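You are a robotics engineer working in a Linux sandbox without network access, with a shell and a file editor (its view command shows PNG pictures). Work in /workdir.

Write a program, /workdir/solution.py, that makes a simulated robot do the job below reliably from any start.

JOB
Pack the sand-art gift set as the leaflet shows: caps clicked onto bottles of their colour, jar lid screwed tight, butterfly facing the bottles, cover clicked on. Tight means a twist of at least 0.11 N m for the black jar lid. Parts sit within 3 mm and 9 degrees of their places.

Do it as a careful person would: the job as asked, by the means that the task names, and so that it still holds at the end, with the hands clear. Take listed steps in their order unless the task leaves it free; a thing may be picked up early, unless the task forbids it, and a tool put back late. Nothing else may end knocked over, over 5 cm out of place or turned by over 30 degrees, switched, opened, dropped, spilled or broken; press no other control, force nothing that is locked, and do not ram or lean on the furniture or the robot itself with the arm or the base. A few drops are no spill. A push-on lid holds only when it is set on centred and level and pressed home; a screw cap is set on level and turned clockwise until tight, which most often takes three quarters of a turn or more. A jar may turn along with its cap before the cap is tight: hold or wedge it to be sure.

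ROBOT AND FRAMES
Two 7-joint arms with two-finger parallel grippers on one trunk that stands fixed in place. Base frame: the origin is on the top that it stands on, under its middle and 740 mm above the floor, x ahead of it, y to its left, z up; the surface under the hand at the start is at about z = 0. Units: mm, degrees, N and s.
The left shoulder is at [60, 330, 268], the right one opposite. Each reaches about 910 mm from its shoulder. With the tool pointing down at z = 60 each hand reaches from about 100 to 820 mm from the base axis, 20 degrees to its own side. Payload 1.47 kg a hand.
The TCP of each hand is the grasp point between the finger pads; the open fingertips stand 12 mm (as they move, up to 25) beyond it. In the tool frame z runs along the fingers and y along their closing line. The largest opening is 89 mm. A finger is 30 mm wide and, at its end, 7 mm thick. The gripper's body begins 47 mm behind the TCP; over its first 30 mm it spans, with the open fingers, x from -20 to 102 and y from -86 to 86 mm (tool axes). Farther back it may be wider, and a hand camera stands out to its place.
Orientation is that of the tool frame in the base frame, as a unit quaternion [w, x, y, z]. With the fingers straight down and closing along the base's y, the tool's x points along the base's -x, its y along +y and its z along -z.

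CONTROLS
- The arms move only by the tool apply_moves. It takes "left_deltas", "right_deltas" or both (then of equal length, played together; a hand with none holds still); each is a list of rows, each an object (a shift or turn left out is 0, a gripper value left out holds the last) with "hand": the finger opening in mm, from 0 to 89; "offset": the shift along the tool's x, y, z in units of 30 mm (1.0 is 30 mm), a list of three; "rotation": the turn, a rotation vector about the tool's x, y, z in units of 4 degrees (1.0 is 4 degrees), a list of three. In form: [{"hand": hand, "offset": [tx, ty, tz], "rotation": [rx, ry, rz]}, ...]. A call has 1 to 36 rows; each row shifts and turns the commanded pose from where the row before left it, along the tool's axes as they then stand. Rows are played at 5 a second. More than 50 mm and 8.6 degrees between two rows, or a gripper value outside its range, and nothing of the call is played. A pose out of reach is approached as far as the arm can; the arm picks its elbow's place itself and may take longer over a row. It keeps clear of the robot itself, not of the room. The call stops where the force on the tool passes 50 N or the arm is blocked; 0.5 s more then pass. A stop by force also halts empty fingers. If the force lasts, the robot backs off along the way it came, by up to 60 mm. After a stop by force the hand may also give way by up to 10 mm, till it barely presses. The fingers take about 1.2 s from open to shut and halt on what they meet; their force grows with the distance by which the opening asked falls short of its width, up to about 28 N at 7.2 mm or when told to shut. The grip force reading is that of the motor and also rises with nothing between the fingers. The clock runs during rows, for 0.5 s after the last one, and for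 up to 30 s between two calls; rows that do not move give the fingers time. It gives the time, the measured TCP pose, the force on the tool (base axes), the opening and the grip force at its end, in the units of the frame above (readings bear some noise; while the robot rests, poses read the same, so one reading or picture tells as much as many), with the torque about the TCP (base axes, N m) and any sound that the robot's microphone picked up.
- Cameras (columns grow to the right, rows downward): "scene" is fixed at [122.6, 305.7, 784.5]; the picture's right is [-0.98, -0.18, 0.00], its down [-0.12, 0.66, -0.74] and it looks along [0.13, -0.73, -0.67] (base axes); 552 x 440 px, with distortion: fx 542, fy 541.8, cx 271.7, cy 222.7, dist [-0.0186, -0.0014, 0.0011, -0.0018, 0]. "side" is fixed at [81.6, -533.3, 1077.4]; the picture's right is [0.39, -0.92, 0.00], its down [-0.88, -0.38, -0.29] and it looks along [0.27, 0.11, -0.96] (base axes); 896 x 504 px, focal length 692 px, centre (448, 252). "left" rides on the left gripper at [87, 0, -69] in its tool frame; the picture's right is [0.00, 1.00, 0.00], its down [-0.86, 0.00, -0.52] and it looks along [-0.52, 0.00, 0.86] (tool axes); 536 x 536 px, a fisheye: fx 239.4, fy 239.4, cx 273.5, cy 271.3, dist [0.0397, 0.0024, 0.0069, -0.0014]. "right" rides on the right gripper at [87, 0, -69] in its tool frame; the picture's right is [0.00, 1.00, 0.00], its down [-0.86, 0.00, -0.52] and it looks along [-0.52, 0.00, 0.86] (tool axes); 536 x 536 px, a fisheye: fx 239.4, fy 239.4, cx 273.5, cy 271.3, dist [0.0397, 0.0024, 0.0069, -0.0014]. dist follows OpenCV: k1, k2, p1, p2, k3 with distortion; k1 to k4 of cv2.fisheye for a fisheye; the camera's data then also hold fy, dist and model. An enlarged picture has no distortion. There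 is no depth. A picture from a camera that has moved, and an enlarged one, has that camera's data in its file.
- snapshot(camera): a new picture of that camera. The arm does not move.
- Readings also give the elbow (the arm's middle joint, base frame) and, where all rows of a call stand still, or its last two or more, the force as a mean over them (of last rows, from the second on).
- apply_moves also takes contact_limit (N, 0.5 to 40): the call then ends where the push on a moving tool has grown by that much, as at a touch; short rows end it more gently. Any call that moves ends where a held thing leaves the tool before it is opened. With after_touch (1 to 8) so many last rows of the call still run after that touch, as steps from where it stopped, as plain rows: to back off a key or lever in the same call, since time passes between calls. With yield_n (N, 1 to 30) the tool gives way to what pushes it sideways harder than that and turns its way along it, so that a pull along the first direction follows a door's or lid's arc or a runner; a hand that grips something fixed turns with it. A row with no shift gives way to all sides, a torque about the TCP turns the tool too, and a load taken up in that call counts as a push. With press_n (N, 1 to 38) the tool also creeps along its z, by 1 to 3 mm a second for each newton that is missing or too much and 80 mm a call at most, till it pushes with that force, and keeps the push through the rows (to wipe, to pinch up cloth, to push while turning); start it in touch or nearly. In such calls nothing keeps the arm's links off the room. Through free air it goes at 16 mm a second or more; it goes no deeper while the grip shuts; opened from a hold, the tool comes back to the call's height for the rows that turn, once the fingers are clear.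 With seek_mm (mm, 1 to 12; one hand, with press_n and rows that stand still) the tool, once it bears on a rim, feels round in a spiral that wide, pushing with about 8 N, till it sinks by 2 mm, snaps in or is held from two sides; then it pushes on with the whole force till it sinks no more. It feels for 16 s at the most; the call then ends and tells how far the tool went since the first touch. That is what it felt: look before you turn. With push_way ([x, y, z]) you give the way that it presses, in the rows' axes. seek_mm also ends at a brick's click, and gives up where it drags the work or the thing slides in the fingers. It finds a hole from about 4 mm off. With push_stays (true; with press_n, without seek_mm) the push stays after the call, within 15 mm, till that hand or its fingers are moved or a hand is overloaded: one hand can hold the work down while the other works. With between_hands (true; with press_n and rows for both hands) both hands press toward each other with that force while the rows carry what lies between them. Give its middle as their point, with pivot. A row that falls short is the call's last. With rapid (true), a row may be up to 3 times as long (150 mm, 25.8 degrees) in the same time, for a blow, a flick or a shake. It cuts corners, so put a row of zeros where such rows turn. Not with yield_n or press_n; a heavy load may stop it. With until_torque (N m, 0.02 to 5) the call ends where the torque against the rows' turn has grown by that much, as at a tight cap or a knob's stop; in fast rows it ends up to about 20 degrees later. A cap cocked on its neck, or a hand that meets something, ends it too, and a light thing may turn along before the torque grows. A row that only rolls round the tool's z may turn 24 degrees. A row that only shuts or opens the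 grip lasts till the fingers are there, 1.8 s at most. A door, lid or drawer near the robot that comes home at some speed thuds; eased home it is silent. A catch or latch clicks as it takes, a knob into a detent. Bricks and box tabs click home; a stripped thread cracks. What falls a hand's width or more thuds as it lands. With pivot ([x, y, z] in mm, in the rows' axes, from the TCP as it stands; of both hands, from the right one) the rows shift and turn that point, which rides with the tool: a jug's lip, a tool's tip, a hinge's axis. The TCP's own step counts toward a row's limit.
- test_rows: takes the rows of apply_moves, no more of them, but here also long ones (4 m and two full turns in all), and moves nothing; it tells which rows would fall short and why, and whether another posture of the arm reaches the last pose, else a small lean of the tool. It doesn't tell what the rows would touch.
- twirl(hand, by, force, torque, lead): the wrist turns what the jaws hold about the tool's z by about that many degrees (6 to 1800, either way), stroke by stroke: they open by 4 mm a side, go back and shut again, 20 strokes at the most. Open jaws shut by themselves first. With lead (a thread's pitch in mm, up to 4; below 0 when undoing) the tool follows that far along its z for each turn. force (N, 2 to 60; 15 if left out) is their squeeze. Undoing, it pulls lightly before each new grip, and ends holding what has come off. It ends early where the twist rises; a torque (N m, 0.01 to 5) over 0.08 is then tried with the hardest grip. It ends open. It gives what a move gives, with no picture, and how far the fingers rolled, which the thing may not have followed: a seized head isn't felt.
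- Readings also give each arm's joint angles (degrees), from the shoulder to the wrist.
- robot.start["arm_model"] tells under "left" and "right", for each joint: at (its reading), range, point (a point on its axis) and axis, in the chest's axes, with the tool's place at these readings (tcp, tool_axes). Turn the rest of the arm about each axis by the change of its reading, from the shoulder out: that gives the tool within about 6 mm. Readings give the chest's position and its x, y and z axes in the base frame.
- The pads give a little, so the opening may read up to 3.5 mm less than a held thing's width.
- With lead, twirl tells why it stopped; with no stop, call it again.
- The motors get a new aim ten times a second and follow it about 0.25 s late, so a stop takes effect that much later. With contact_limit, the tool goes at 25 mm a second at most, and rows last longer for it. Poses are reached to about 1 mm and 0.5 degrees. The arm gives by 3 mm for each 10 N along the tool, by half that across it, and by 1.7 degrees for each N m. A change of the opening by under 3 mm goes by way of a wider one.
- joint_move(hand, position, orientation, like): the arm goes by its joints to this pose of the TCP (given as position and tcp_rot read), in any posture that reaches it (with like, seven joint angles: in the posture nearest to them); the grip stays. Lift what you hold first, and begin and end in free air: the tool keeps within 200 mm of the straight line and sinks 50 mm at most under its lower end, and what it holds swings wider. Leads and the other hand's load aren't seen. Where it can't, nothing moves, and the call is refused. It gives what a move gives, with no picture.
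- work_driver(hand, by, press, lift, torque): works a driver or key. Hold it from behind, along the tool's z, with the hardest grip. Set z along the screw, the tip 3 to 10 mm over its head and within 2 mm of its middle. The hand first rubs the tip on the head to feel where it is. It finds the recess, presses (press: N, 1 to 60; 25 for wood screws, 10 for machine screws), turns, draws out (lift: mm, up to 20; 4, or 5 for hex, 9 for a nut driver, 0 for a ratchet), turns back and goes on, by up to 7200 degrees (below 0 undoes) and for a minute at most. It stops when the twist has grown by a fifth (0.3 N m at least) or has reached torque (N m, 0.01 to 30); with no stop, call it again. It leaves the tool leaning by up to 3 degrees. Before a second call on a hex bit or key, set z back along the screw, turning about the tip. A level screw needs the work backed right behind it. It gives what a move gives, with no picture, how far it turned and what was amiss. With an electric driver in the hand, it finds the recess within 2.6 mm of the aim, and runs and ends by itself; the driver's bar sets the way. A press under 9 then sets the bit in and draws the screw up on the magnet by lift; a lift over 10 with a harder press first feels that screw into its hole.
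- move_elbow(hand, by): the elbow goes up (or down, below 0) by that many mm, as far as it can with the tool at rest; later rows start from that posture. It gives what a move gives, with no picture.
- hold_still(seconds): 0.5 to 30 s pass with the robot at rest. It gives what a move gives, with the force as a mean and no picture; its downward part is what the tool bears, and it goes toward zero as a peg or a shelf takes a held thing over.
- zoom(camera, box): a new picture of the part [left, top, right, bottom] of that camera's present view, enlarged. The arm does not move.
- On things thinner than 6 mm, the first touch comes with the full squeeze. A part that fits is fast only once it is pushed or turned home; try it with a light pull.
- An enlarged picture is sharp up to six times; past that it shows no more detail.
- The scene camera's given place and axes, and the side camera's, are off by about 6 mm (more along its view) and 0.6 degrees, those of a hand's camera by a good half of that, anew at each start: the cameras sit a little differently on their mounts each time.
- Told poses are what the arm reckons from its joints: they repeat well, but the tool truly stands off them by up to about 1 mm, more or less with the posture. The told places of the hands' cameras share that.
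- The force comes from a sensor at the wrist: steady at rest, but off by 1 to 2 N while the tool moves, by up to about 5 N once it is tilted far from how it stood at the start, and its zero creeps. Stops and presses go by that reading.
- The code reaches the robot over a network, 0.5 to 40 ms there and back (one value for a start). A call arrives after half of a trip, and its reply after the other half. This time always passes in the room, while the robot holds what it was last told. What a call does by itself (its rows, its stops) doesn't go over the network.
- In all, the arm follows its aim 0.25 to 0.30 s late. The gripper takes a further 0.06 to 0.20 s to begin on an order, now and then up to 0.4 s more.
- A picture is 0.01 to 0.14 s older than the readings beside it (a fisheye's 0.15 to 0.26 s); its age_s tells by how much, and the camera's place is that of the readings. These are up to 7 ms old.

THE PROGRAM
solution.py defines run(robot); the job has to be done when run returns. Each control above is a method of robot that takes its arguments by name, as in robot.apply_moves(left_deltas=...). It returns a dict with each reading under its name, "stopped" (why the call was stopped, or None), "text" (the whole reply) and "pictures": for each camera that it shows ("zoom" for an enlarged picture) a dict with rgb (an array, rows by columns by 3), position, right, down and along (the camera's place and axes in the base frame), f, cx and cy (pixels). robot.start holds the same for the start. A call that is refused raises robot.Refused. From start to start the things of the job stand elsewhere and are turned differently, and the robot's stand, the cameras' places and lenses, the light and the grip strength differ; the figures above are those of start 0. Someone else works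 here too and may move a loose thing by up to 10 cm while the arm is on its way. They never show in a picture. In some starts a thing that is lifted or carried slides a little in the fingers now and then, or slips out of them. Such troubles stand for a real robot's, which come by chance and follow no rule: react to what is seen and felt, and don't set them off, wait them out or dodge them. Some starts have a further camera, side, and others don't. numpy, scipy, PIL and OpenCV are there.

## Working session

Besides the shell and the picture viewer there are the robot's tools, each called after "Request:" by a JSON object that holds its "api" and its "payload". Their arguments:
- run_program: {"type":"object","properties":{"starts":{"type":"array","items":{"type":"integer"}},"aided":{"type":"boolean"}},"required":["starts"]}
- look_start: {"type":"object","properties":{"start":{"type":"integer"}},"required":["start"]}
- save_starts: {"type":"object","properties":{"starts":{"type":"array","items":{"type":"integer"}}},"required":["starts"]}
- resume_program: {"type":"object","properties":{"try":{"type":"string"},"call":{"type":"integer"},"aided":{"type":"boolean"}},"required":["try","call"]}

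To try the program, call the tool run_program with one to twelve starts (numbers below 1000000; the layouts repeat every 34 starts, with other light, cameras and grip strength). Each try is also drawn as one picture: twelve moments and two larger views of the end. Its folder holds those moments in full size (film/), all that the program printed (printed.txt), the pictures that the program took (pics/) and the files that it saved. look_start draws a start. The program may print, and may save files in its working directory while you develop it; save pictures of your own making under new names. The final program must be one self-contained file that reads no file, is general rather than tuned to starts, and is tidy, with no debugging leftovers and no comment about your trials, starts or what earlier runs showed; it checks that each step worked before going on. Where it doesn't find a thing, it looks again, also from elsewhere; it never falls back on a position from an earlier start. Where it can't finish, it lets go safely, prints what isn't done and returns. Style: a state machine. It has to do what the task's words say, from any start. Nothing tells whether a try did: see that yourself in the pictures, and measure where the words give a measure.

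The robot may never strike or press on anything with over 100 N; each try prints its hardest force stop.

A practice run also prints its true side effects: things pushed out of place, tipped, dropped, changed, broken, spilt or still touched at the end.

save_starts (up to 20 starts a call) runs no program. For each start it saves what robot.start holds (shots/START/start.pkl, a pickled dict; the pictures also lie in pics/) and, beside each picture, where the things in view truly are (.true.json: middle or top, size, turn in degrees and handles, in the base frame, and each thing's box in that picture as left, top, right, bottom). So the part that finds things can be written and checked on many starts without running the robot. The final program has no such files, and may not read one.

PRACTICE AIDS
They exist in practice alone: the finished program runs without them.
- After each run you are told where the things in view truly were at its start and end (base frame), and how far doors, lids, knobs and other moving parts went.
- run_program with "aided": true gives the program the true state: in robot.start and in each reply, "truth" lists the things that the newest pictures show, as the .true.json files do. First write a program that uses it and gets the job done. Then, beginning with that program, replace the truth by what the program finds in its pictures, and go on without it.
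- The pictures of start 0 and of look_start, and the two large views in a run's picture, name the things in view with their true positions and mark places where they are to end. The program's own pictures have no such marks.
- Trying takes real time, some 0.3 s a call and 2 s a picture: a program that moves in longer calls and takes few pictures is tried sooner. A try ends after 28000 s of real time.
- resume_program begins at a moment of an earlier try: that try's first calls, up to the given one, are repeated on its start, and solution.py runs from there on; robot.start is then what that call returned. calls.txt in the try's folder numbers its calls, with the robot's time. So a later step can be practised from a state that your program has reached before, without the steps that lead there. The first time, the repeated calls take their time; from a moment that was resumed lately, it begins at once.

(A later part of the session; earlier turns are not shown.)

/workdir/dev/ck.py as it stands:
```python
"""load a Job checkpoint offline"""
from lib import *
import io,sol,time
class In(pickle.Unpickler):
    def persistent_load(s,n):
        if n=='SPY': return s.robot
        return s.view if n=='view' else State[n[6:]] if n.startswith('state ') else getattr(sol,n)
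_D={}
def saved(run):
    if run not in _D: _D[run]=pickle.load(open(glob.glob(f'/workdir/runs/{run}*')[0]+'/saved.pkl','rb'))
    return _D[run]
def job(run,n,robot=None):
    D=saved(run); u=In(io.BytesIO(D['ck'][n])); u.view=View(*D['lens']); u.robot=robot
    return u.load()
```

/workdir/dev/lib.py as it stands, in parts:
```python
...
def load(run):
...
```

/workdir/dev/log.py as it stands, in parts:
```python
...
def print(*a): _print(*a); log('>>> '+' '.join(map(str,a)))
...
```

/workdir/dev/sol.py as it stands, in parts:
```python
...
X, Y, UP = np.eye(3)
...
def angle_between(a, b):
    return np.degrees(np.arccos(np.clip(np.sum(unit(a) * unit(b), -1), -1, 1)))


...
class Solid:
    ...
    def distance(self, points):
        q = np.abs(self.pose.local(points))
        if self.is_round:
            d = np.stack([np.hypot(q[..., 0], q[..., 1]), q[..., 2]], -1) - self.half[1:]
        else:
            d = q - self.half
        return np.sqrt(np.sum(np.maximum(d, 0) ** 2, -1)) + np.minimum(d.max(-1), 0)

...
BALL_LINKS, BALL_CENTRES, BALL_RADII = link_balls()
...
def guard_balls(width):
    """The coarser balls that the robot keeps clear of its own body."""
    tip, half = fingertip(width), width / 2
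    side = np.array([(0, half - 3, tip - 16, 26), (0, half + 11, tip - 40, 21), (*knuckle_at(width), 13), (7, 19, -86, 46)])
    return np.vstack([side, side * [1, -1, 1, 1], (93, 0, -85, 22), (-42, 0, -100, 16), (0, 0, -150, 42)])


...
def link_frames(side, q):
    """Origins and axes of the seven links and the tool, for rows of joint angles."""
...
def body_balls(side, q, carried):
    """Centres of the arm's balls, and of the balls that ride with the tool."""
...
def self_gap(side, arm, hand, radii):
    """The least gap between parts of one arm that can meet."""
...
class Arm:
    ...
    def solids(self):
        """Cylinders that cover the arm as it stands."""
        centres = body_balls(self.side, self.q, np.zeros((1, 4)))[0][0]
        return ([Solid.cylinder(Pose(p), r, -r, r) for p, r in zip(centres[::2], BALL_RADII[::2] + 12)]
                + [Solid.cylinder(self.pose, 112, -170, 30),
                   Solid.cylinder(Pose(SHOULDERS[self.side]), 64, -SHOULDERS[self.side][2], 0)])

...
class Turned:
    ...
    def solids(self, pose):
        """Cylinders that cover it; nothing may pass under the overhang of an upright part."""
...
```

```bash
cd /workdir/dev; cat > t19.py <<'EOF'
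from ck import *
for run,ns in (('038_start232',(153,159,160,161)),('038_start242',(218,225,227,228,229,230,231,232,233,235,236))):
    for n in ns:
        J=job(run,n); a=J.arm; R=J.world.room
        arm,hand=body_balls('right',a.q,guard_balls(a.width))
        best=[]
        for k,s in enumerate(R.furniture+J.idle_arm.solids()):
            d=s.distance(arm[0])-BALL_RADII; best.append((d.min().round(0),k,BALL_LINKS[d.argmin()],arm[0][d.argmin()].round(0).tolist()))
        best.sort()
        print(run[-3:],n,J.state.name,a.q.round(0),'goal',a.goal.round(0),'tool',a.pose.p.round(0),'F',a.force,best[:2],'self',self_gap('right',arm,hand,guard_balls(a.width)[:,3]).round(0))
    print(R.tray.p)
EOF
python3 t19.py; grep -n "" /workdir/runs/038_start242/calls.txt | sed -n 222,242p | cut -c1-330
```

```text
232 153 TAKE [  79.  -39.    6.  179.  -30.   45. -102.] goal [  79.  -39.    6.  179.  -30.   46. -102.] tool [ 157. -141.   76.] F [ 0.3 -0.5 -0.2] [(np.float64(25.0), 9, np.int64(3), [106.0, -479.0, 534.0]), (np.float64(43.0), 11, np.int64(5), [90.0, -129.0, 223.0])] self [41.]
232 159 CARRY [  79.  -39.    6.  179.  -30.   46. -102.] goal [  79.  -39.    6.  179.  -30.   46. -102.] tool [ 156. -141.   77.] F [ 0.3 -0.6 -0.9] [(np.float64(25.0), 9, np.int64(3), [106.0, -479.0, 534.0]), (np.float64(43.0), 11, np.int64(5), [89.0, -129.0, 224.0])] self [41.]
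232 160 RECOVER [ 74. -36.  -4. 167. -30.  54. -70.] goal [ 82.  18.  -5. 119. -12. 113. 170.] tool [ 209. -119.  130.] F [ 0.2 -0.6 -1. ] [(np.float64(21.0), 9, np.int64(3), [103.0, -483.0, 532.0]), (np.float64(82.0), 11, np.int64(5), [152.0, -98.0, 280.0])] self [89.]
232 161 CARRY [ 75. -41.  -3. 164. -27.  62. -73.] goal [ 82.  18.  -5. 119. -12. 113. 170.] tool [ 208. -121.  165.] F [ 0.4 -0.6 -0.5] [(np.float64(4.0), 9, np.int64(3), [100.0, -500.0, 522.0]), (np.float64(88.0), 12, np.int64(5), [121.0, -85.0, 392.0])] self [88.]
[ 415.97 -212.37    0.02]
242 218 TAKE [ 89. -21.  38. 174. -34.  58. 149.] goal [ 92. -20.  34. 174. -35.  58. 150.] tool [ 109. -154.   69.] F [-0.6 -3.5  0. ] [(np.float64(60.0), 11, np.int64(5), [-37.0, -153.0, 192.0]), (np.float64(71.0), 12, np.int64(5), [-20.0, -146.0, 299.0])] self [32.]
242 225 CARRY [ 88. -22.  39. 174. -33.  58. 148.] goal [ 92. -20.  34. 174. -35.  58. 150.] tool [ 108. -154.   70.] F [-0.8 -3.6 -0.2] [(np.float64(60.0), 11, np.int64(5), [-37.0, -153.0, 192.0]), (np.float64(72.0), 12, np.int64(5), [-21.0, -147.0, 300.0])] self [30.]
242 227 RECOVER [ 94. -39.  28. 175. -24.  67. 127.] goal [ -1.  10.  -1. 125.  35.  72.  38.] tool [ 123. -163.  113.] F [-0.7 -3.3 -0.3] [(np.float64(22.0), 9, np.int64(2), [37.0, -482.0, 523.0]), (np.float64(62.0), 11, np.int64(5), [7.0, -149.0, 225.0])] self [41.]
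242 228 CARRY [ 93. -39.  28. 175. -23.  68. 126.] goal [ -1.  10.  -1. 125.  35.  72.  38.] tool [ 124. -165.  113.] F [-0.9 -3.6 -0.5] [(np.float64(22.0), 9, np.int64(2), [37.0, -482.0, 523.0]), (np.float64(62.0), 11, np.int64(5), [9.0, -149.0, 225.0])] self [41.]
242 229 RECOVER [ 93. -39.  28. 175. -23.  68. 125.] goal [ 53.  11.  13. 126.   2.  83.   6.] tool [ 127. -169.  112.] F [-0.9 -3.3 -0.3] [(np.float64(22.0), 9, np.int64(2), [38.0, -482.0, 523.0]), (np.float64(62.0), 12, np.int64(5), [-48.0, -140.0, 284.0])] self [40.]
242 230 CARRY [ 93. -39.  27. 175. -23.  68. 124.] goal [ 53.  11.  13. 126.   2.  83.   6.] tool [ 128. -171.  112.] F [-0.9 -3.4 -0.4] [(np.float64(22.0), 9, np.int64(2), [38.0, -482.0, 523.0]), (np.float64(62.0), 12, np.int64(5), [-47.0, -140.0, 284.0])] self [39.]
242 231 RECOVER [ 92. -39.  26. 175. -21.  68. 122.] goal [ 45.  -9.  -1. 153.  29.  69.  26.] tool [ 126. -176.  109.] F [-0.8 -3.5 -0.3] [(np.float64(21.0), 9, np.int64(2), [37.0, -483.0, 522.0]), (np.float64(57.0), 12, np.int64(5), [-40.0, -135.0, 288.0])] self [36.]
242 232 CARRY [ 92. -39.  25. 175. -21.  69. 121.] goal [ 45.  -9.  -1. 153.  29.  69.  26.] tool [ 126. -178.  110.] F [-1.1 -3.5 -0.5] [(np.float64(21.0), 9, np.int64(2), [37.0, -483.0, 523.0]), (np.float64(57.0), 12, np.int64(5), [-39.0, -135.0, 288.0])] self [34.]
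242 233 RECOVER [ 92. -39.  24. 175. -20.  70. 119.] goal [ 14. -10.  31. 153.  33.  72.  22.] tool [ 126. -182.  109.] F [-1.  -3.5 -0.6] [(np.float64(21.0), 9, np.int64(2), [37.0, -483.0, 522.0]), (np.float64(55.0), 12, np.int64(5), [-34.0, -133.0, 290.0])] self [32.]
242 235 RECOVER [ 92. -40.  20. 174. -18.  71. 114.] goal [ 74. -11. -30. 154.  24.  67.  30.] tool [ 123. -188.  110.] F [-1.2 -3.2 -0.4] [(np.float64(20.0), 9, np.int64(2), [40.0, -484.0, 522.0]), (np.float64(47.0), 12, np.int64(5), [-21.0, -125.0, 300.0])] self [30.]
242 236 CARRY [ 92. -40.  20. 174. -18.  72. 114.] goal [ 74. -11. -30. 154.  24.  67.  30.] tool [ 123. -190.  111.] F [-1.  -3.4 -0.4] [(np.float64(20.0), 9, np.int64(2), [39.0, -484.0, 522.0]), (np.float64(47.0), 12, np.int64(5), [-20.0, -125.0, 300.0])] self [29.]
[ 415.55 -213.51    0.19]
222:222 361.2 s apply_moves
223:223 362.2 s hold_still
224:224 363.6 s apply_moves
225:225 364.6 s hold_still
226:226 367.7 s joint_move
227:227 368.9 s joint_move
228:228 369.8 s apply_moves
229:229 371.3 s joint_move
230:230 372.2 s apply_moves
231:231 373.6 s joint_move
232:232 374.5 s apply_moves
233:233 375.7 s joint_move
234:234 376.6 s apply_moves
235:235 377.9 s joint_move
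236:236 378.8 s apply_moves
237:237 380.9 s joint_move
238:238 382.4 s joint_move
239:239 383.9 s joint_move
240:240 384.9 s hold_still
241:241 384.9 s zoom
242:242 386.8 s apply_moves
```

```bash
cd /workdir; ls runs/038_start242 runs/038_start242/film; ls shots | head -40 | tr '\n' ' '; ls shots/4/pics
```

```text
runs/038_start242:
calls.txt
film
film.png
log.txt
pics
printed.txt
saved.pkl
solution.py

runs/038_start242/film:
00_0s.png
01_35s.png
02_99s.png
03_138s.png
04_203s.png
05_297s.png
06_458s.png
07_631s.png
08_777s.png
09_910s.png
10_1119s.png
11_1294s.png
0 1 10 11 12 13 14 15 16 17 18 19 2 20 21 22 23 24 25 26 27 28 29 3 30 31 32 33 4 5 6 7 8 9 000_left.json
000_left.png
000_left.true.json
000_right.json
000_right.png
000_right.true.json
000_scene.json
000_scene.png
000_scene.true.json
000_side.json
000_side.png
000_side.true.json
```

View /workdir/runs/038_start242/film.png

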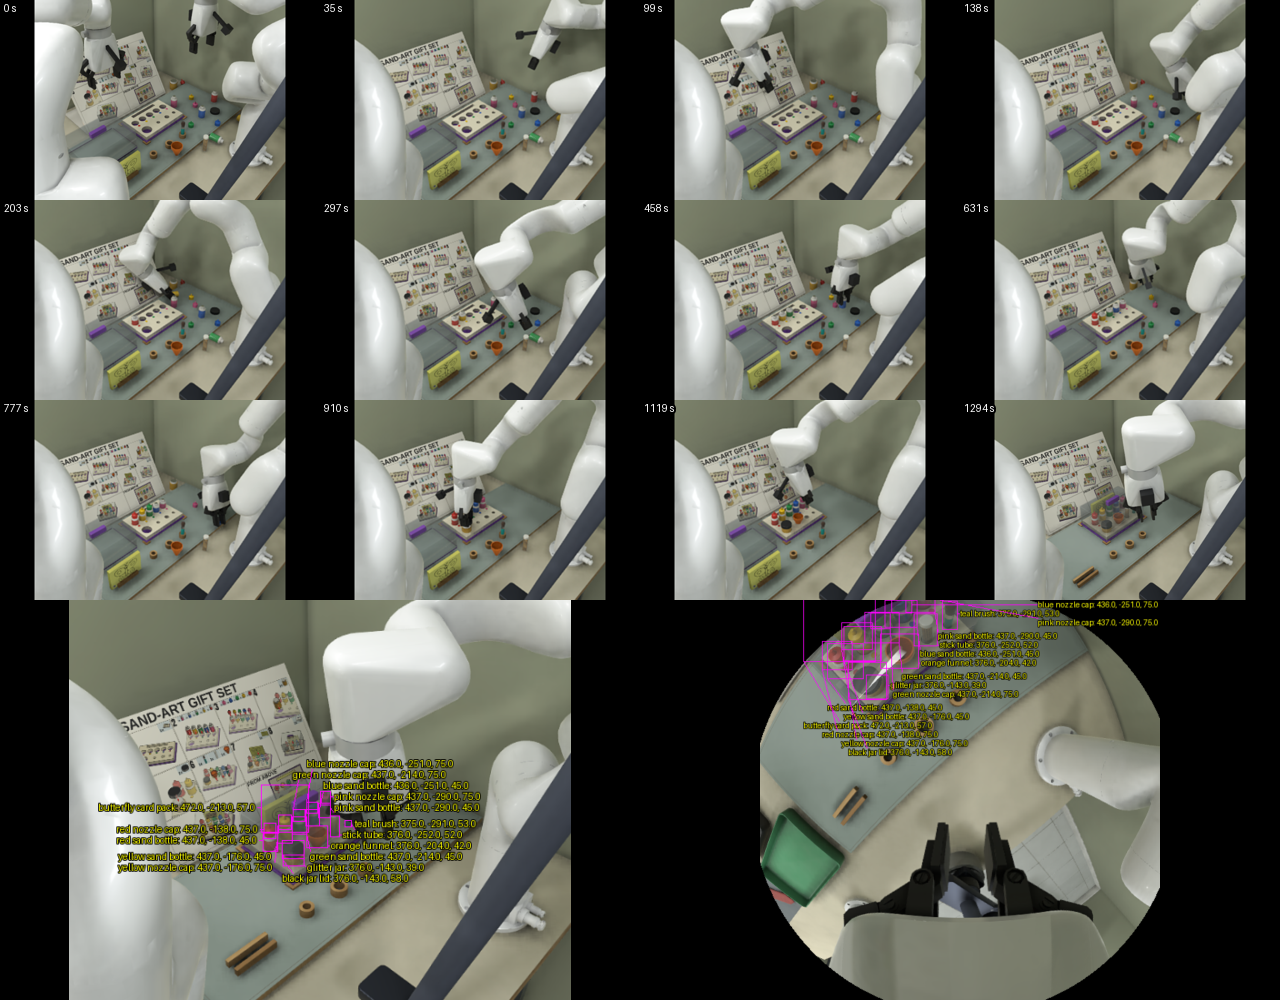

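```bash
cd /workdir/dev; cat > t20.py <<'EOF'
from ck import *
import ck as _c
rows=[]
for run in sorted(glob.glob('/workdir/runs/03[678]_*')):
    run=run.split('/')[-1]
    try: ns=sorted(saved(run)['ck'])
    except Exception as e: continue
    seen=set()
    for n in ns:
        u=In(io.BytesIO(saved(run)['ck'][n])); u.view=None; u.robot=None; J=u.load()
        if J.world is None: continue
        a=J.arm; arm,hand=body_balls('right',a.q,guard_balls(a.width))
        d=J.world.room.walls[0].distance(arm[0])-BALL_RADII
        k=d.argmin()
        if d[k]<32 and tuple((a.q/6).round()) not in seen:
            seen.add(tuple((a.q/6).round())); rows.append((d[k],run[-3:],n,J.state.name,BALL_LINKS[k],k,arm[0][k].round(),a.q.round()))
    _c._D.clear()
for r in sorted(rows,key=lambda r:r[0])[:45]: print(f'{r[0]:.0f}',*r[1:])
EOF
python3 t20.py; python3 - <<'EOF'
import cv2,numpy as np
a=[cv2.imread(f'/workdir/shots/4/pics/000_{c}.png') for c in ('side','right','left')]
a=[cv2.resize(x,(int(x.shape[1]*536/x.shape[0]),536)) for x in a]
cv2.imwrite('/workdir/view/a.png',np.hstack(a))
EOF
```

```text
4 232 161 CARRY 3 16 [ 100. -500.  522.] [ 75. -41.  -3. 164. -27.  62. -73.]
12 221 506 CARRY 5 30 [ 327. -496.  344.] [  4.  -6. -27. 150. -35.  42. -58.]
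12 221 499 TAKE 5 30 [ 327. -496.  343.] [  4.  -6. -27. 150. -35.  42. -58.]
17 184 502 TAKE 5 30 [ 376. -493.  343.] [ 25.   5. -45. 140. -24.  44. -57.]
20 237 751 PLAN 5 34 [ 270. -487.  344.] [-32. -32.  -4. 166.   5.  57. 122.]
20 242 235 RECOVER 2 13 [  40. -484.  522.] [ 92. -40.  20. 174. -18.  71. 114.]
21 232 160 RECOVER 3 16 [ 103. -483.  532.] [ 74. -36.  -4. 167. -30.  54. -70.]
21 242 231 RECOVER 2 13 [  37. -483.  522.] [ 92. -39.  26. 175. -21.  68. 122.]
21 242 232 CARRY 2 13 [  37. -483.  523.] [ 92. -39.  25. 175. -21.  69. 121.]
22 232 217 TAKE 5 30 [ 397. -488.  366.] [-12.   3.  -5. 136. -27.  47. -63.]
22 234 106 TAKE 5 30 [ 477. -438.  346.] [ 17.  18. -27. 122. -18.  40. -85.]
22 242 227 RECOVER 2 13 [  37. -482.  523.] [ 94. -39.  28. 175. -24.  67. 127.]
23 239 203 TAKE 5 34 [ 243. -584.  343.] [-37. -18. -18. 159.  -9.  39. -86.]
23 221 540 TAKE 5 30 [ 341. -486.  325.] [-15.   1.  -4. 144.   0.  35. -34.]
23 267 237 APPROACH 5 30 [ 449. -487.  354.] [  8.  16. -25. 119.  14.  50.  -6.]
23 234 446 CARRY 5 30 [ 450. -437.  331.] [ 13.  16. -23. 124.   9.  42.  -5.]
23 258 182 CARRY 5 34 [ 301. -583.  344.] [-32. -10. -15. 152.  -4.  38. -82.]
24 234 439 TAKE 5 30 [ 451. -436.  332.] [ 14.  16. -23. 124.   9.  42.  -5.]
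24 234 324 TAKE 5 30 [ 407. -436.  342.] [ 20.   5. -30. 139. -27.  40. -66.]
24 232 534 TAKE 3 16 [ -36. -480.  520.] [  41.  -50.   26.  169.   23.   60. -104.]
25 258 175 TAKE 5 34 [ 302. -582.  344.] [-32. -10. -15. 152.  -4.  38. -82.]
25 237 174 TAKE 3 16 [   6. -479.  532.] [ 37. -34. -10. 165. -10.  69.  -6.]
25 181 105 TAKE 5 30 [ 340. -486.  360.] [-34.  -6.  13. 148. -31.  38. -77.]
25 232 153 TAKE 3 16 [ 106. -479.  534.] [  79.  -39.    6.  179.  -30.   45. -102.]
25 232 290 TAKE 5 30 [ 450. -484.  332.] [ 13.  20. -30. 120.  14.  44. -14.]
25 181 615 CARRY 5 32 [ 252. -486.  318.] [-108.  -26.   69.  157. -154.  -44.  122.]
26 180 475 TAKE 5 30 [ 402. -484.  356.] [  5.   5. -22. 136. -28.  42. -70.]
26 262 493 TAKE 5 30 [ 403. -534.  348.] [  -4.   12.  -21.  128.   -8.   37. -114.]
26 237 181 CARRY 3 16 [   5. -478.  533.] [ 36. -34.  -9. 165. -10.  69.  -6.]
26 220 99 TAKE 5 30 [ 418. -484.  359.] [ 17.   9. -35. 132. -23.  39. -82.]
26 181 291 APPROACH 5 30 [ 455. -485.  360.] [  5.  16. -21. 116.  26.  73.  30.]
26 202 560 TAKE 5 30 [ 343. -483.  356.] [  1.  -5. -20. 146. -19.  40. -81.]
27 180 71 CARRY 5 30 [ 465. -484.  317.] [  19.   27.  -37.  117.   14.   40. -116.]
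27 239 314 APPROACH 5 34 [ 183. -580.  344.] [-40. -30. -23. 163.   0.  59.  82.]
27 260 648 TAKE 5 37 [ 218. -580.  275.] [-37. -26. -22. 161. -14.  44. -78.]
27 222 129 TAKE 5 30 [ 376. -483.  344.] [  3.   4. -20. 137.   2.  40.  26.]
27 180 64 TAKE 5 30 [ 466. -483.  318.] [  20.   27.  -38.  117.   15.   40. -117.]
27 202 62 TAKE 5 30 [ 414. -483.  358.] [ -0.   7. -16. 131. -11.  44. -74.]
27 261 135 PLAN 5 34 [ 555. -680.  366.] [-17.  34. -24.  86.  22.  91.  14.]
27 269 327 TAKE 5 37 [ 317. -579.  240.] [-26.  -6. -18. 151.  -3.  34. -82.]
27 213 433 RELEASE 3 19 [ 171. -426.  531.] [-12.  -7.   3. 157.  10.  50.  13.]
28 242 627 TAKE 5 30 [ 444. -483.  332.] [ 12.  19. -29. 121.  13.  43.  -6.]
28 221 623 CARRY 5 30 [ 468. -481.  309.] [   9.   24.  -25.  119.    4.   33. -133.]
28 263 316 APPROACH 5 34 [ 545. -679.  343.] [-20.  33. -20.  90.  20.  86.  14.]
28 234 250 TAKE 5 30 [ 275. -432.  327.] [-37. -15.  24. 159.  10.  35. -21.]
```

View /workdir/view/a.png

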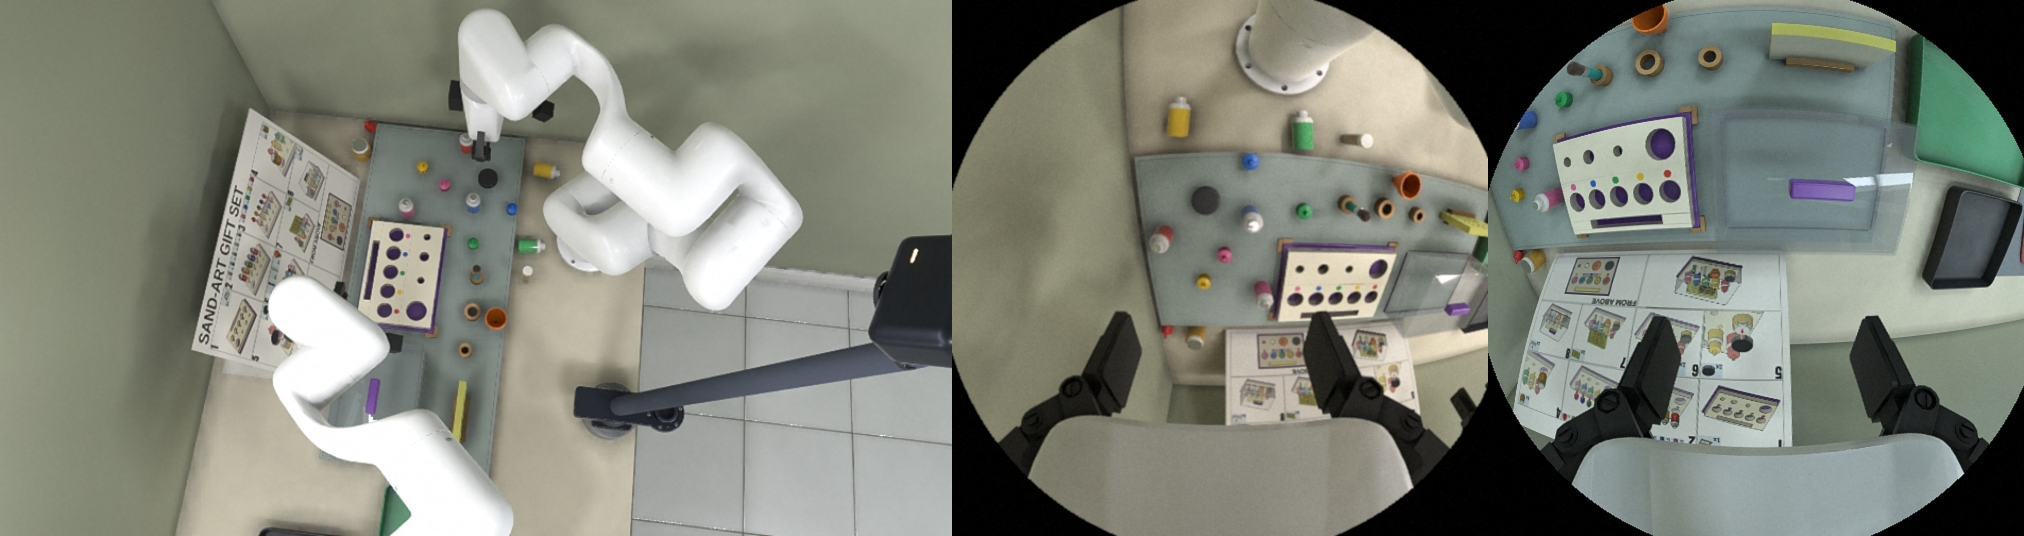

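```bash
cd /workdir/dev; cat > t21.py <<'EOF'
from ck import *
import ck as _c
rows=[]
for run in sorted(glob.glob('/workdir/runs/03[678]_*')):
    run=run.split('/')[-1]
    try: ns=sorted(saved(run)['ck'])
    except Exception as e: continue
    for n in ns:
        u=In(io.BytesIO(saved(run)['ck'][n])); u.view=None; u.robot=None; J=u.load()
        if J.world is None: continue
        a=J.arm; arm,hand=body_balls('right',a.q,guard_balls(a.width)); o,ax=link_frames('right',a.q)
        d=J.world.room.walls[0].distance(arm[0])-BALL_RADII
        for L in (1,2,3,4,5):
            k=np.where(BALL_LINKS==L,d,999).argmin()
            if d[k]<(45 if L<5 else 26): rows.append((L,d[k],run[-3:],n,J.state.name,BALL_CENTRES[k].round(),(-Y@ax[0,L]).round(2)))
    _c._D.clear()
for L in (1,2,3,4,5):
    seen=[]
    for r in sorted([r for r in rows if r[0]==L],key=lambda r:r[1]):
        if any(angle_between(r[6],s)<12 for s in seen): continue
        seen.append(r[6]); print(r[0],f'{r[1]:.0f}',*r[2:])
EOF
python3 t21.py
```

```text
1 33 242 236 CARRY [  0.   0. 220.] [-0.76  0.03  0.64]
1 35 232 161 CARRY [  0.   0. 220.] [-0.73 -0.26  0.63]
2 14 232 161 CARRY [ 52. -40.   0.] [-0.72 -0.29  0.63]
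2 20 242 235 RECOVER [52.  8.  0.] [-0.71  0.3   0.64]
2 34 180 645 TAKE [  0.   0. -55.] [-0.81 -0.07  0.58]
2 42 232 541 CARRY [ 52. -40.   0.] [-0.71 -0.49  0.51]
3 4 232 161 CARRY [  0. -80.   0.] [ 0.52 -0.29 -0.81]
3 24 232 541 CARRY [  0. -80.   0.] [ 0.6  -0.49 -0.63]
3 25 237 174 TAKE [  0. -80.   0.] [ 0.26 -0.87 -0.42]
3 25 232 153 TAKE [  0. -80.   0.] [ 0.77 -0.12 -0.63]
3 26 234 331 CARRY [-77. -78.  85.] [-0.11 -0.98  0.14]
3 29 213 984 CARRY [  0. -80.   0.] [ 0.49 -0.8  -0.34]
3 33 234 184 CARRY [  0. -80.   0.] [ 0.34 -0.91 -0.22]
3 34 179 131 TAKE [  0. -80.   0.] [ 0.06 -1.   -0.06]
3 35 213 477 APPROACH [  0. -80.   0.] [ 0.73 -0.51 -0.45]
3 36 221 499 TAKE [-77. -78.  85.] [-0.35 -0.92  0.19]
3 36 180 80 INSPECT [-77. -78.  85.] [-0.32 -0.94 -0.06]
3 39 257 552 SURVEY [  0. -80.   0.] [ 0.57 -0.66 -0.48]
3 41 221 229 RELEASE [  0. -80.   0.] [-0.13 -0.97 -0.18]
4 21 221 506 CARRY [  0. -56. -35.] [ 0.24 -0.95  0.19]
4 32 221 547 CARRY [  0. -56. -35.] [-0.28 -0.94  0.19]
4 36 202 69 CARRY [  0. -56. -35.] [ 0.01 -0.98  0.21]
4 38 181 291 APPROACH [  0. -56. -35.] [-0.51 -0.82  0.27]
4 42 180 58 APPROACH [  0. -56. -35.] [ 0.59 -0.8   0.15]
5 12 221 506 CARRY [  0. -54.   0.] [ 0.05 -0.95  0.3 ]
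5 20 237 751 PLAN [-76.   0.   0.] [-0.6  -0.77 -0.21]
5 22 239 210 CARRY [-76.   0.   0.] [-0.74 -0.67 -0.  ]
5 23 221 547 CARRY [  0. -54.   0.] [-0.34 -0.94 -0.  ]
5 25 181 615 CARRY [ 0. 16.  0.] [ 0.89  0.46 -0.01]
```

```bash
cd /workdir; grep -A14 'does not show between' runs/038_start242/log.txt | cut -c1-200; for s in 257 267; do echo == $s; grep -B12 -A3 'does not get there' runs/038_start$s/log.txt | cut -c1-200| uniq -c; done; echo; grep -B9 -A2 'fingers met' runs/038_start257/log.txt | cut -c1-200; echo; grep -h 'lid \[' runs/038_start260/log.txt; grep -B3 -A12 'lid: not where' runs/038_start260/log.txt | cut -c1-200
```

```text
>>> CARRY, yellow cap: it does not show between the fingers
[454 p90 t650 cpu134] RECOVER yellow cap
[455 p90 t653 cpu135] CARRY yellow cap
  in hand err[ -0.2  -0.  -45.4] tilt 0/0 unmoved=0.30 share=0.31 paint=-0.87 x=[  3.     0.34  -0.06   0.02 -37.18   0.01]
[459 p91 t657 cpu135] SET_DOWN yellow cap
[462 p91 t664 cpu135] RELEASE yellow cap
[464 p91 t668 cpu135] CHOOSE yellow cap
[464 p91 t668 cpu135] INSPECT yellow cap
  inspect err[-0.1  0.1  0.8] tilt 0/0 edges=0.94 paint=0.94
  settled err[-0.3  0.1  0.2] tilt 0/0 
[471 p93 t675 cpu136] PLAN yellow cap
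  plan move=c40 h9 w22 p0 t0/0 r9/12 lift40/40 open32 seat doubtful=None
[471 p93 t675 cpu136] APPROACH yellow cap
  refit err[-0.4  0.6  0.2] tilt 0/0 edges=0.95 paint=0.84 shift=[-0.12  0.51 -0.  ]
  gone shares={'green cap': 0.0, 'pink cap': 0.88, 'jar': 0.22, 'lid': 0.88}
== 257
      1   inspect err[-0.3 -0.   0.3] tilt 1/0 edges=0.93 paint=0.95
      1   settled err[-0.3 -0.   0.2] tilt 0/0 
      1 [547 p117 t669 cpu91] PLAN lid
      1   plan move=c134 h20 w40 p20 t20/20 r83/9 lift40/50 open50 seat doubtful=None
      1 [547 p117 t669 cpu95] APPROACH lid
      7     !! joint_move refused: it found no way there; nothing moved
      1 >>> APPROACH, lid: the arm does not get there
      1 [551 p117 t678 cpu95] RECOVER lid
      1 [552 p117 t680 cpu95] SURVEY lid
      1     lid [-285.  -19.    6.] err[ 1.5 -0.2  0.1] tilt 180/0
== 267
      1   inspect err[-0.2 -0.   0.2] tilt 1/0 edges=0.92 paint=0.58
      1   settled err[-0.3 -0.   0.1] tilt 0/0 
      1 [514 p109 t637 cpu76] PLAN lid
      1   plan move=c149 h20 w40 p20 t20/20 r98/9 lift40/50 open50 seat doubtful=None
      1 [514 p109 t637 cpu79] APPROACH lid
      7     !! joint_move refused: it found no way there; nothing moved
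      1 >>> APPROACH, lid: the arm does not get there
      1 [519 p109 t647 cpu79] RECOVER lid
      1 [520 p109 t650 cpu79] SURVEY lid
      1     lid [-241.  -80.    9.] err[1.5 0.2 2.8] tilt 8/0

[309 p68 t391 cpu61] INSPECT yellow cap
  inspect err[0.2 0.2 0.8] tilt 0/0 edges=0.92 paint=0.94
  settled err[ 0.2  0.1 -0.1] tilt 0/0 
[317 p70 t402 cpu62] PLAN yellow cap
  plan move=c58 h15 w22 p0 t0/0 r14/11 lift40/40 open32 seat doubtful=None
[317 p70 t402 cpu62] APPROACH yellow cap
  refit err[-0.   1.  -0.1] tilt 0/0 edges=0.96 paint=0.81 shift=[-0.22  0.85  0.  ]
  gone shares={'pink cap': 0.89}
[323 p72 t407 cpu63] TAKE yellow cap
>>> TAKE, yellow cap: the fingers met something on their way down
[326 p72 t411 cpu63] RECOVER yellow cap
[327 p72 t414 cpu63] SURVEY yellow cap

    lid [-148.  378.   15.] err[194.  636.9   9. ] tilt 22/0
    lid [-338. -256.   12.] err[3.9 3.2 5.9] tilt 20/0
[494 p100 t595 cpu78] CHOOSE jar
[494 p100 t595 cpu78] INSPECT lid
  inspect err[182.3 634.5  15.5] tilt 45/0 edges=0.26 paint=-0.03
>>> INSPECT, lid: not where it was seen
[502 p102 t605 cpu82] RECOVER lid
[503 p102 t611 cpu82] SURVEY lid
    lid [-338. -256.   12.] err[3.9 3.2 5.9] tilt 20/0
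    funnel [-219.  233.   22.] err[-0.5  0.1 -0.5] tilt 0/0
    tube [-200. -267.   46.] err[-0.8  0.7 -0.3] tilt 0/0
    brush [-145.  -13.   47.] err[-0.2 -0.3 -0.3] tilt 0/0
    card [-145.  258.   51.] err[-0.6  0.5 -0.8] tilt 0/0
    cover [  5. 246. 106.]
[527 p109 t638 cpu90] CHOOSE lid
[527 p109 t638 cpu90] INSPECT lid
  inspect err[-0.1  0.3 -0.5] tilt 1/0 edges=0.87 paint=0.94
  settled err[-0.   0.4 -0.5] tilt 0/0 
```

```bash
cd /workdir; for r in runs/038_*; do echo "== ${r: -3}: refused $(grep -c refused $r/log.txt); seeks $(grep -c '^  seek' $r/log.txt); $(awk '/\] (INSERT|RELEASE|CHECK|INSPECT|CHOOSE|RECOVER) /{p=($0 ~ /(INSERT) card/)} p&&/^  insert/' $r/log.txt | grep -o 'short=[0-9.-]*' | tr '\n' ' ') | lid: $(grep stroke $r/log.txt | tail -1 | grep -o 'until=[0-9.]*\|twist=[0-9.-]*\|reached=[A-Za-z]*' | tr '\n' ' ') n=$(grep -c stroke $r/log.txt) | cover: $(awk '/\] /{p=($0 ~ /CLICK cover/)} p&&/^  click/' $r/log.txt | grep -o 'force=.*' | cut -c1-60 | tr '\n' ';')"; done
```

```text
== 232: refused 0; seeks 0; short=14.74 short=15.34 short=-0.26  | lid: until=0.19 twist=-0.01 reached=True  n=5 | cover: 
== 239: refused 0; seeks 0; short=0.44  | lid: until=0.19 twist=-0.03 reached=True  n=5 | cover: 
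== 242: refused 1; seeks 1; short=0.07  | lid: until=0.15 twist=0.02 reached=True  n=10 | cover: 
== 257: refused 7; seeks 0; short=15.00 short=15.60 short=-0.50  | lid: until=0.19 twist=0.00 reached=True  n=5 | cover: 
== 258: refused 0; seeks 1; short=15.38 short=16.58 short=14.88 short=14.98 short=1.48  | lid: until=0.19 twist=0.02 reached=True  n=7 | cover: 
== 259: refused 0; seeks 0; short=0.25  | lid: until=0.19 twist=0.01 reached=True  n=5 | cover: 
== 260: refused 0; seeks 1; short=-0.16  | lid: until=0.19 twist=0.01 reached=True  n=5 | cover: 
== 261: refused 0; seeks 0; short=0.21  | lid: until=0.17 twist=-0.02 reached=True  n=9 | cover: 
== 262: refused 0; seeks 0; short=-0.86  | lid: until=0.19 twist=0.01 reached=True  n=7 | cover: 
== 263: refused 0; seeks 0; short=15.69 short=16.29 short=16.49 short=0.49  | lid: until=0.19 twist=0.00 reached=True  n=5 | cover: 
== 267: refused 7; seeks 0; short=0.54  | lid: until=0.19 twist=-0.01 reached=True  n=5 | cover: 
== 269: refused 0; seeks 0; short=-0.09  | lid: until=0.19 twist=0.00 reached=True  n=5 | cover: 
```

```bash
cd /workdir; for s in 242 261 258 262; do echo == $s; grep -A22 '\] SCREW' runs/038_start$s/log.txt | cut -c1-210 | grep -v '!! apply_moves stopped.*torque' | head -17; done; echo; tail -22 runs/038_start269/log.txt | cut -c1-200; for s in 242 258 260; do grep -B6 -A3 '^  seek' runs/038_start$s/log.txt | cut -c1-170; done
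```

```text
== 242
[683 p131 t920 cpu157] SCREW lid
  refit err[-0.2 -0.5  0.2] tilt 0/0 edges=0.97 paint=0.92 shift=[-0.65  0.01 -0.01]
  grasp err[-0.2 -0.5  0.2] tilt 0/0 width=39.50 wanted=40.40 force=[-0.3 -0.6  0.6]
  stroke press=10 until=0.07 turned=150.07 twist=0.05 force=[-0.4 -0.9  9.5] dz=[ 1.99  1.85 -0.92] q7=76.50 reached=False
  stroke press=10 until=0.07 turned=149.66 twist=0.04 force=[-0.4 -2.1 10.3] dz=[ 1.69  0.45 -1.42] q7=75.70 reached=False
  stroke press=10 until=0.07 turned=150.32 twist=0.01 force=[-0.4  0.6  8.9] dz=[ 1.89  1.15 -4.32] q7=76.60 reached=False
  stroke press=10 until=0.07 turned=78.58 twist=0.02 force=[ 0.  -0.1  1.5] dz=[-0.81 -0.35 -2.52] q7=4.60 reached=True
  stroke press=19 until=0.19 turned=49.50 twist=0.01 force=[-1.1 -1.1  1.8] dz=[  2.49   1.45 -19.13] q7=-23.50 reached=False
  stroke press=16 until=0.19 turned=59.71 twist=0.11 force=[-2.7 -2.  17. ] dz=[ 2.19  1.45 -0.33] q7=-13.80 reached=False
  stroke press=18 until=0.19 turned=60.07 twist=0.10 force=[-1.3 -0.1 17.9] dz=[  1.49   1.05 -11.43] q7=-12.90 reached=False
  stroke press=15 until=0.17 turned=59.97 twist=0.06 force=[-0.7 -0.5 16.4] dz=[ 1.49  0.85 -4.73] q7=-14.10 reached=False
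  stroke press=17 until=0.16 turned=59.86 twist=0.10 force=[-2.7 -1.2 17.3] dz=[ 1.79  1.75 -3.23] q7=-13.40 reached=False
  stroke press=19 until=0.15 turned=18.34 twist=0.02 force=[-0.9 -0.9  2.7] dz=[ 0.89  0.35 -3.93] q7=-55.00 reached=True
[742 p132 t1052 cpu157] CHECK lid
  refit err[-0.2 -1.6 -0.7] tilt 0/0 edges=0.93 paint=0.96 shift=[ 0.37  0.96 -0.92]
  packed err[-0.5 -2.6  0.2] tilt 0/0 
[744 p133 t1053 cpu157] CHOOSE lid
== 261
[530 p104 t641 cpu54] SCREW lid
  refit err[-0.2  0.1  0.1] tilt 0/0 edges=0.96 paint=0.09 shift=[ 1.02  1.16 -0.06]
  grasp err[-0.2  0.1  0.1] tilt 0/0 width=39.40 wanted=40.40 force=[-0.1  0.   1.2]
  stroke press=10 until=0.07 turned=149.85 twist=0.00 force=[-2.8 -1.9  9.7] dz=[ 1.35 -0.03 -0.96] q7=75.90 reached=False
  stroke press=10 until=0.07 turned=149.94 twist=-0.01 force=[-3.   0.9 11.7] dz=[ 1.25 -0.33 -0.06] q7=74.80 reached=False
  stroke press=10 until=0.07 turned=150.01 twist=-0.01 force=[-0.3 -1.3  8.3] dz=[ 0.55 -0.43 -0.96] q7=74.80 reached=False
  stroke press=10 until=0.07 turned=150.01 twist=0.01 force=[-0.5 -0.2  9.1] dz=[ 0.65 -0.73 -2.46] q7=74.60 reached=False
  stroke press=10 until=0.07 turned=44.22 twist=-0.02 force=[-0.5 -0.4  2.2] dz=[-0.05  0.07 -1.42] q7=-27.60 reached=True
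  stroke press=19 until=0.19 turned=59.97 twist=0.03 force=[-5.8  1.3 17.8] dz=[ 1.75  0.07 -7.02] q7=-12.50 reached=False
  stroke press=16 until=0.19 turned=60.08 twist=0.03 force=[-3.6 -0.1 16.4] dz=[ 1.35  0.57 -2.52] q7=-11.90 reached=False
  stroke press=18 until=0.19 turned=59.86 twist=0.03 force=[-1.4  0.3 17.8] dz=[ 1.15  0.57 -3.02] q7=-12.30 reached=False
  stroke press=20 until=0.17 turned=28.81 twist=-0.02 force=[-1.  -0.3  2.5] dz=[ 0.95  0.17 -3.32] q7=-42.50 reached=True
[584 p105 t755 cpu54] CHECK lid
  refit err[-1.3 -0.6 -0.7] tilt 0/0 edges=0.96 paint=0.93 shift=[ 0.97  0.39 -0.91]
  packed err[-2.3 -1.   0.2] tilt 0/0 
[586 p106 t756 cpu55] CHOOSE lid
[586 p106 t756 cpu55] INSPECT funnel
== 258
[542 p109 t673 cpu75] SCREW lid
  refit err[0.5 0.1 0.1] tilt 0/0 edges=0.95 paint=0.50 shift=[ 0.16 -0.22 -0.01]
  grasp err[0.5 0.1 0.1] tilt 0/0 width=39.60 wanted=40.40 force=[-0.2 -0.5  0.1]
  stroke press=10 until=0.07 turned=149.72 twist=0.03 force=[-2.1  0.1  9.2] dz=[ 1.64  0.49 -1.65] q7=75.30 reached=False
  stroke press=10 until=0.07 turned=149.87 twist=0.01 force=[-1.9  0.6 10.3] dz=[ 1.44  0.59 -1.75] q7=75.90 reached=False
  stroke press=10 until=0.07 turned=150.13 twist=0.00 force=[-0.7 -1.2 11.4] dz=[ 1.54  0.79 -3.15] q7=75.80 reached=False
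  stroke press=10 until=0.07 turned=82.61 twist=-0.01 force=[-0.6 -1.1  1.2] dz=[-0.16 -0.11 -3.25] q7=10.00 reached=True
  stroke press=19 until=0.19 turned=35.86 twist=0.00 force=[-0.6 -0.9  0.8] dz=[  2.04   1.49 -18.55] q7=-35.70 reached=False
  stroke press=16 until=0.19 turned=59.43 twist=0.06 force=[-4.7  0.4 14.9] dz=[ 1.44  0.89 -1.85] q7=-12.20 reached=False
  stroke press=18 until=0.19 turned=9.54 twist=0.02 force=[-0.7 -1.3  1.2] dz=[ 0.74  0.29 -4.65] q7=-60.60 reached=True
[586 p110 t762 cpu75] CHECK lid
  refit err[ 0.2 -0.4 -0.1] tilt 0/0 edges=0.94 paint=0.95 shift=[ 0.91  0.31 -0.25]
  packed err[-0.7 -0.7  0.1] tilt 0/0 
[588 p111 t763 cpu75] CHOOSE lid
[588 p111 t763 cpu75] INSPECT funnel
  inspect err[0.1 0.5 0.1] tilt 0/0 edges=0.87 paint=0.89
  settled err[0.  0.4 0.1] tilt 0/0 
== 262
[577 p117 t728 cpu80] SCREW lid
  refit err[-0.5 -0.3 -0.1] tilt 0/0 edges=0.97 paint=0.64 shift=[ 1.85 -0.15 -0.03]
  grasp err[-0.5 -0.3 -0.1] tilt 0/0 width=39.60 wanted=40.40 force=[ 0.1  0.1 -0.1]
  stroke press=10 until=0.07 turned=149.89 twist=0.02 force=[-3.5  0.6  9.3] dz=[ 0.28  0.74 -1.66] q7=76.80 reached=False
  stroke press=10 until=0.07 turned=149.64 twist=0.02 force=[-2.4 -1.1 11.5] dz=[ 0.18  0.94 -4.46] q7=76.60 reached=False
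  stroke press=10 until=0.07 turned=149.79 twist=0.02 force=[-3.7  0.4  9.3] dz=[ 0.68  0.94 -1.46] q7=77.20 reached=False
  stroke press=10 until=0.07 turned=84.46 twist=-0.01 force=[-0.8 -0.5  0.8] dz=[-1.02  0.54  0.44] q7=12.40 reached=True
  stroke press=19 until=0.19 turned=36.61 twist=0.01 force=[ 0.2 -0.3  1. ] dz=[  0.18   0.94 -18.99] q7=-34.60 reached=False
  stroke press=16 until=0.19 turned=59.66 twist=0.08 force=[-4.  -0.7 15.3] dz=[  1.58   1.84 -15.39] q7=-11.60 reached=False
  stroke press=13 until=0.19 turned=17.17 twist=0.01 force=[-0.1 -0.7  1.1] dz=[0.38 0.94 0.41] q7=-54.30 reached=True
[621 p118 t819 cpu81] CHECK lid
  refit err[-0.4 -0.6 -0.9] tilt 1/0 edges=0.94 paint=0.95 shift=[ 1.94  0.59 -0.83]
  packed err[-2.3 -1.2 -0.1] tilt 0/0 
[623 p119 t820 cpu81] CHOOSE lid
[623 p119 t820 cpu81] INSPECT funnel
  inspect err[ 0.1 -0.4 -0.4] tilt 0/0 edges=0.91 paint=0.81
  settled err[ 0.3 -0.3 -0.2] tilt 0/0 

[700 p134 t881 cpu89] PLAN cover
  plan move=c34 h0 w16 p0 t0/0 r26/8 lift40/100 open26 seat doubtful=None
[700 p134 t881 cpu89] APPROACH cover
  refit [421.6 -66.2  12.3] tilt 0 edges=0.93 paint=0.95 shift=[-0.29 -0.2   0.05]
[704 p135 t886 cpu89] TAKE cover
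  grasp [421.6 -66.2  12.3] tilt 0 width=16.00 wanted=16.00 force=[ 0.  -0.1  0.1]
[711 p135 t895 cpu89] CARRY cover
  in hand [ 416.9 -312.1  118.2] tilt 0 unmoved=0.82 share=0.86 paint=0.95 x=[-0.07 -1.83  1.48 -0.99 -0.    0.  ]
[715 p136 t899 cpu90] INSERT cover
  in hand [ 417.8 -312.5   40.9] tilt 0 unmoved=0.81 share=0.86 paint=0.95 x=[-0.09 -2.43  1.39 -1.36 -0.    0.  ]
  seat share=0.00 x=[0. 0.]
    !! heard snap in apply_moves
  insert [ 417.3 -312.8   17.8] tilt 0 short=-0.06 force=[ 0.8  1.7 -1. ] sounds=snap
[724 p137 t911 cpu90] CLICK cover
  click [ 417.6 -312.8   17.8] tilt 0 force=[-5.5  1.1 13. ] sounds=snap
[726 p137 t913 cpu90] RELEASE cover
[728 p137 t917 cpu90] CHECK cover
  refit [ 416.9 -313.2   19.3] tilt 1 edges=0.93 paint=0.95 shift=[0.34 0.2  1.47]
  packed [ 416.8 -312.6   17.9] tilt 0 
[730 p138 t918 cpu90] CHOOSE cover
[730 p138 t918 cpu90] FINISH 
>>> The gift set is packed.
  in hand err[ 0.4 -1.4  0.6] tilt 0/3 unmoved=0.85 share=0.88 paint=0.45 x=[ 2.77 -0.22  0.07 -0.07 -2.41 -0.09]
[145 p33 t213 cpu42] INSERT yellow bottle
  in hand err[ 0.7 -1.5  0.8] tilt 0/3 unmoved=0.90 share=0.91 paint=0.41 x=[ 2.76 -0.23  0.06 -0.07 -2.34 -0.09]
  seat share=0.96 x=[-0.48  1.22]
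  insert err[ 0.2 -2.   0.6] tilt 0/3 short=15.85 force=[ 0.  -0.1  1.5] sounds=
    !! apply_moves stopped: stopped in row 5 (right hand): it sank and bears again, or is held from two sides; the commanded pose is now the measured one
  seek err[ 0.6 -1.6  0.2] tilt 0/1 short=0.55 text=stopped in row 5 (right hand): it sank and bears again, or is held from two sides; the commanded pose is now the measu
[155 p34 t228 cpu43] RELEASE yellow bottle
[157 p34 t230 cpu43] CHECK yellow bottle
  refit err[ 0.6 -1.1  0.4] tilt 0/0 edges=0.88 paint=0.77 shift=[0.14 0.37 0.75]
  in hand err[ 0.3 -0.6  0.7] tilt 0/0 unmoved=0.95 share=0.94 paint=0.88 x=[-0.83  0.12 -0.41 -0.1  -0.11 -0.04]
[256 p58 t329 cpu50] INSERT pink bottle
  in hand err[ 0.1 -1.1  1.5] tilt 0/0 unmoved=0.77 share=0.77 paint=0.79 x=[-0.31  0.24 -0.66  0.02 -0.07  0.01]
  seat share=0.94 x=[ 0.48 -0.48]
  insert err[0.8 0.1 1.1] tilt 0/0 short=15.46 force=[-0.2  0.3 -0.3] sounds=
    !! apply_moves stopped: stopped in row 5 (right hand): it sank and bears again, or is held from two sides; the commanded pose is now the measured one
  seek err[ 0.6 -0.5  0.7] tilt 2/2 short=1.06 text=stopped in row 5 (right hand): it sank and bears again, or is held from two sides; the commanded pose is now the measu
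[266 p59 t348 cpu51] RELEASE pink bottle
[268 p59 t351 cpu51] CHECK pink bottle
  refit err[0.8 1.  0.9] tilt 0/0 edges=0.91 paint=0.80 shift=[-0.76 -0.47  1.31]
[689 p133 t867 cpu101] CARRY brush
  in hand err[-1.   0.7 -0.4] tilt 0/1 unmoved=0.99 share=0.98 paint=0.57 x=[ 0.37 -0.2   0.4  -0.19 -0.58 -0.  ]
[693 p134 t871 cpu102] INSERT brush
  in hand err[-1.   0.4 -0.6] tilt 0/1 unmoved=0.98 share=0.98 paint=0.39 x=[ 0.24 -0.21  0.33 -0.21 -0.36 -0.  ]
  seat share=0.87 x=[0.9  0.33]
  insert err[-0.8  0.5 -0.5] tilt 0/0 short=13.96 force=[-0.6 -0.2 -0.4] sounds=
  seek err[-1.1  2.5 -1.7] tilt 0/4 short=-1.24 text=None
[704 p135 t899 cpu102] RELEASE brush
[706 p135 t902 cpu102] CHECK brush
  refit err[-0.1  0.8 -0.5] tilt 0/0 edges=0.90 paint=0.25 shift=[ 1.13 -0.5  -0.03]
```

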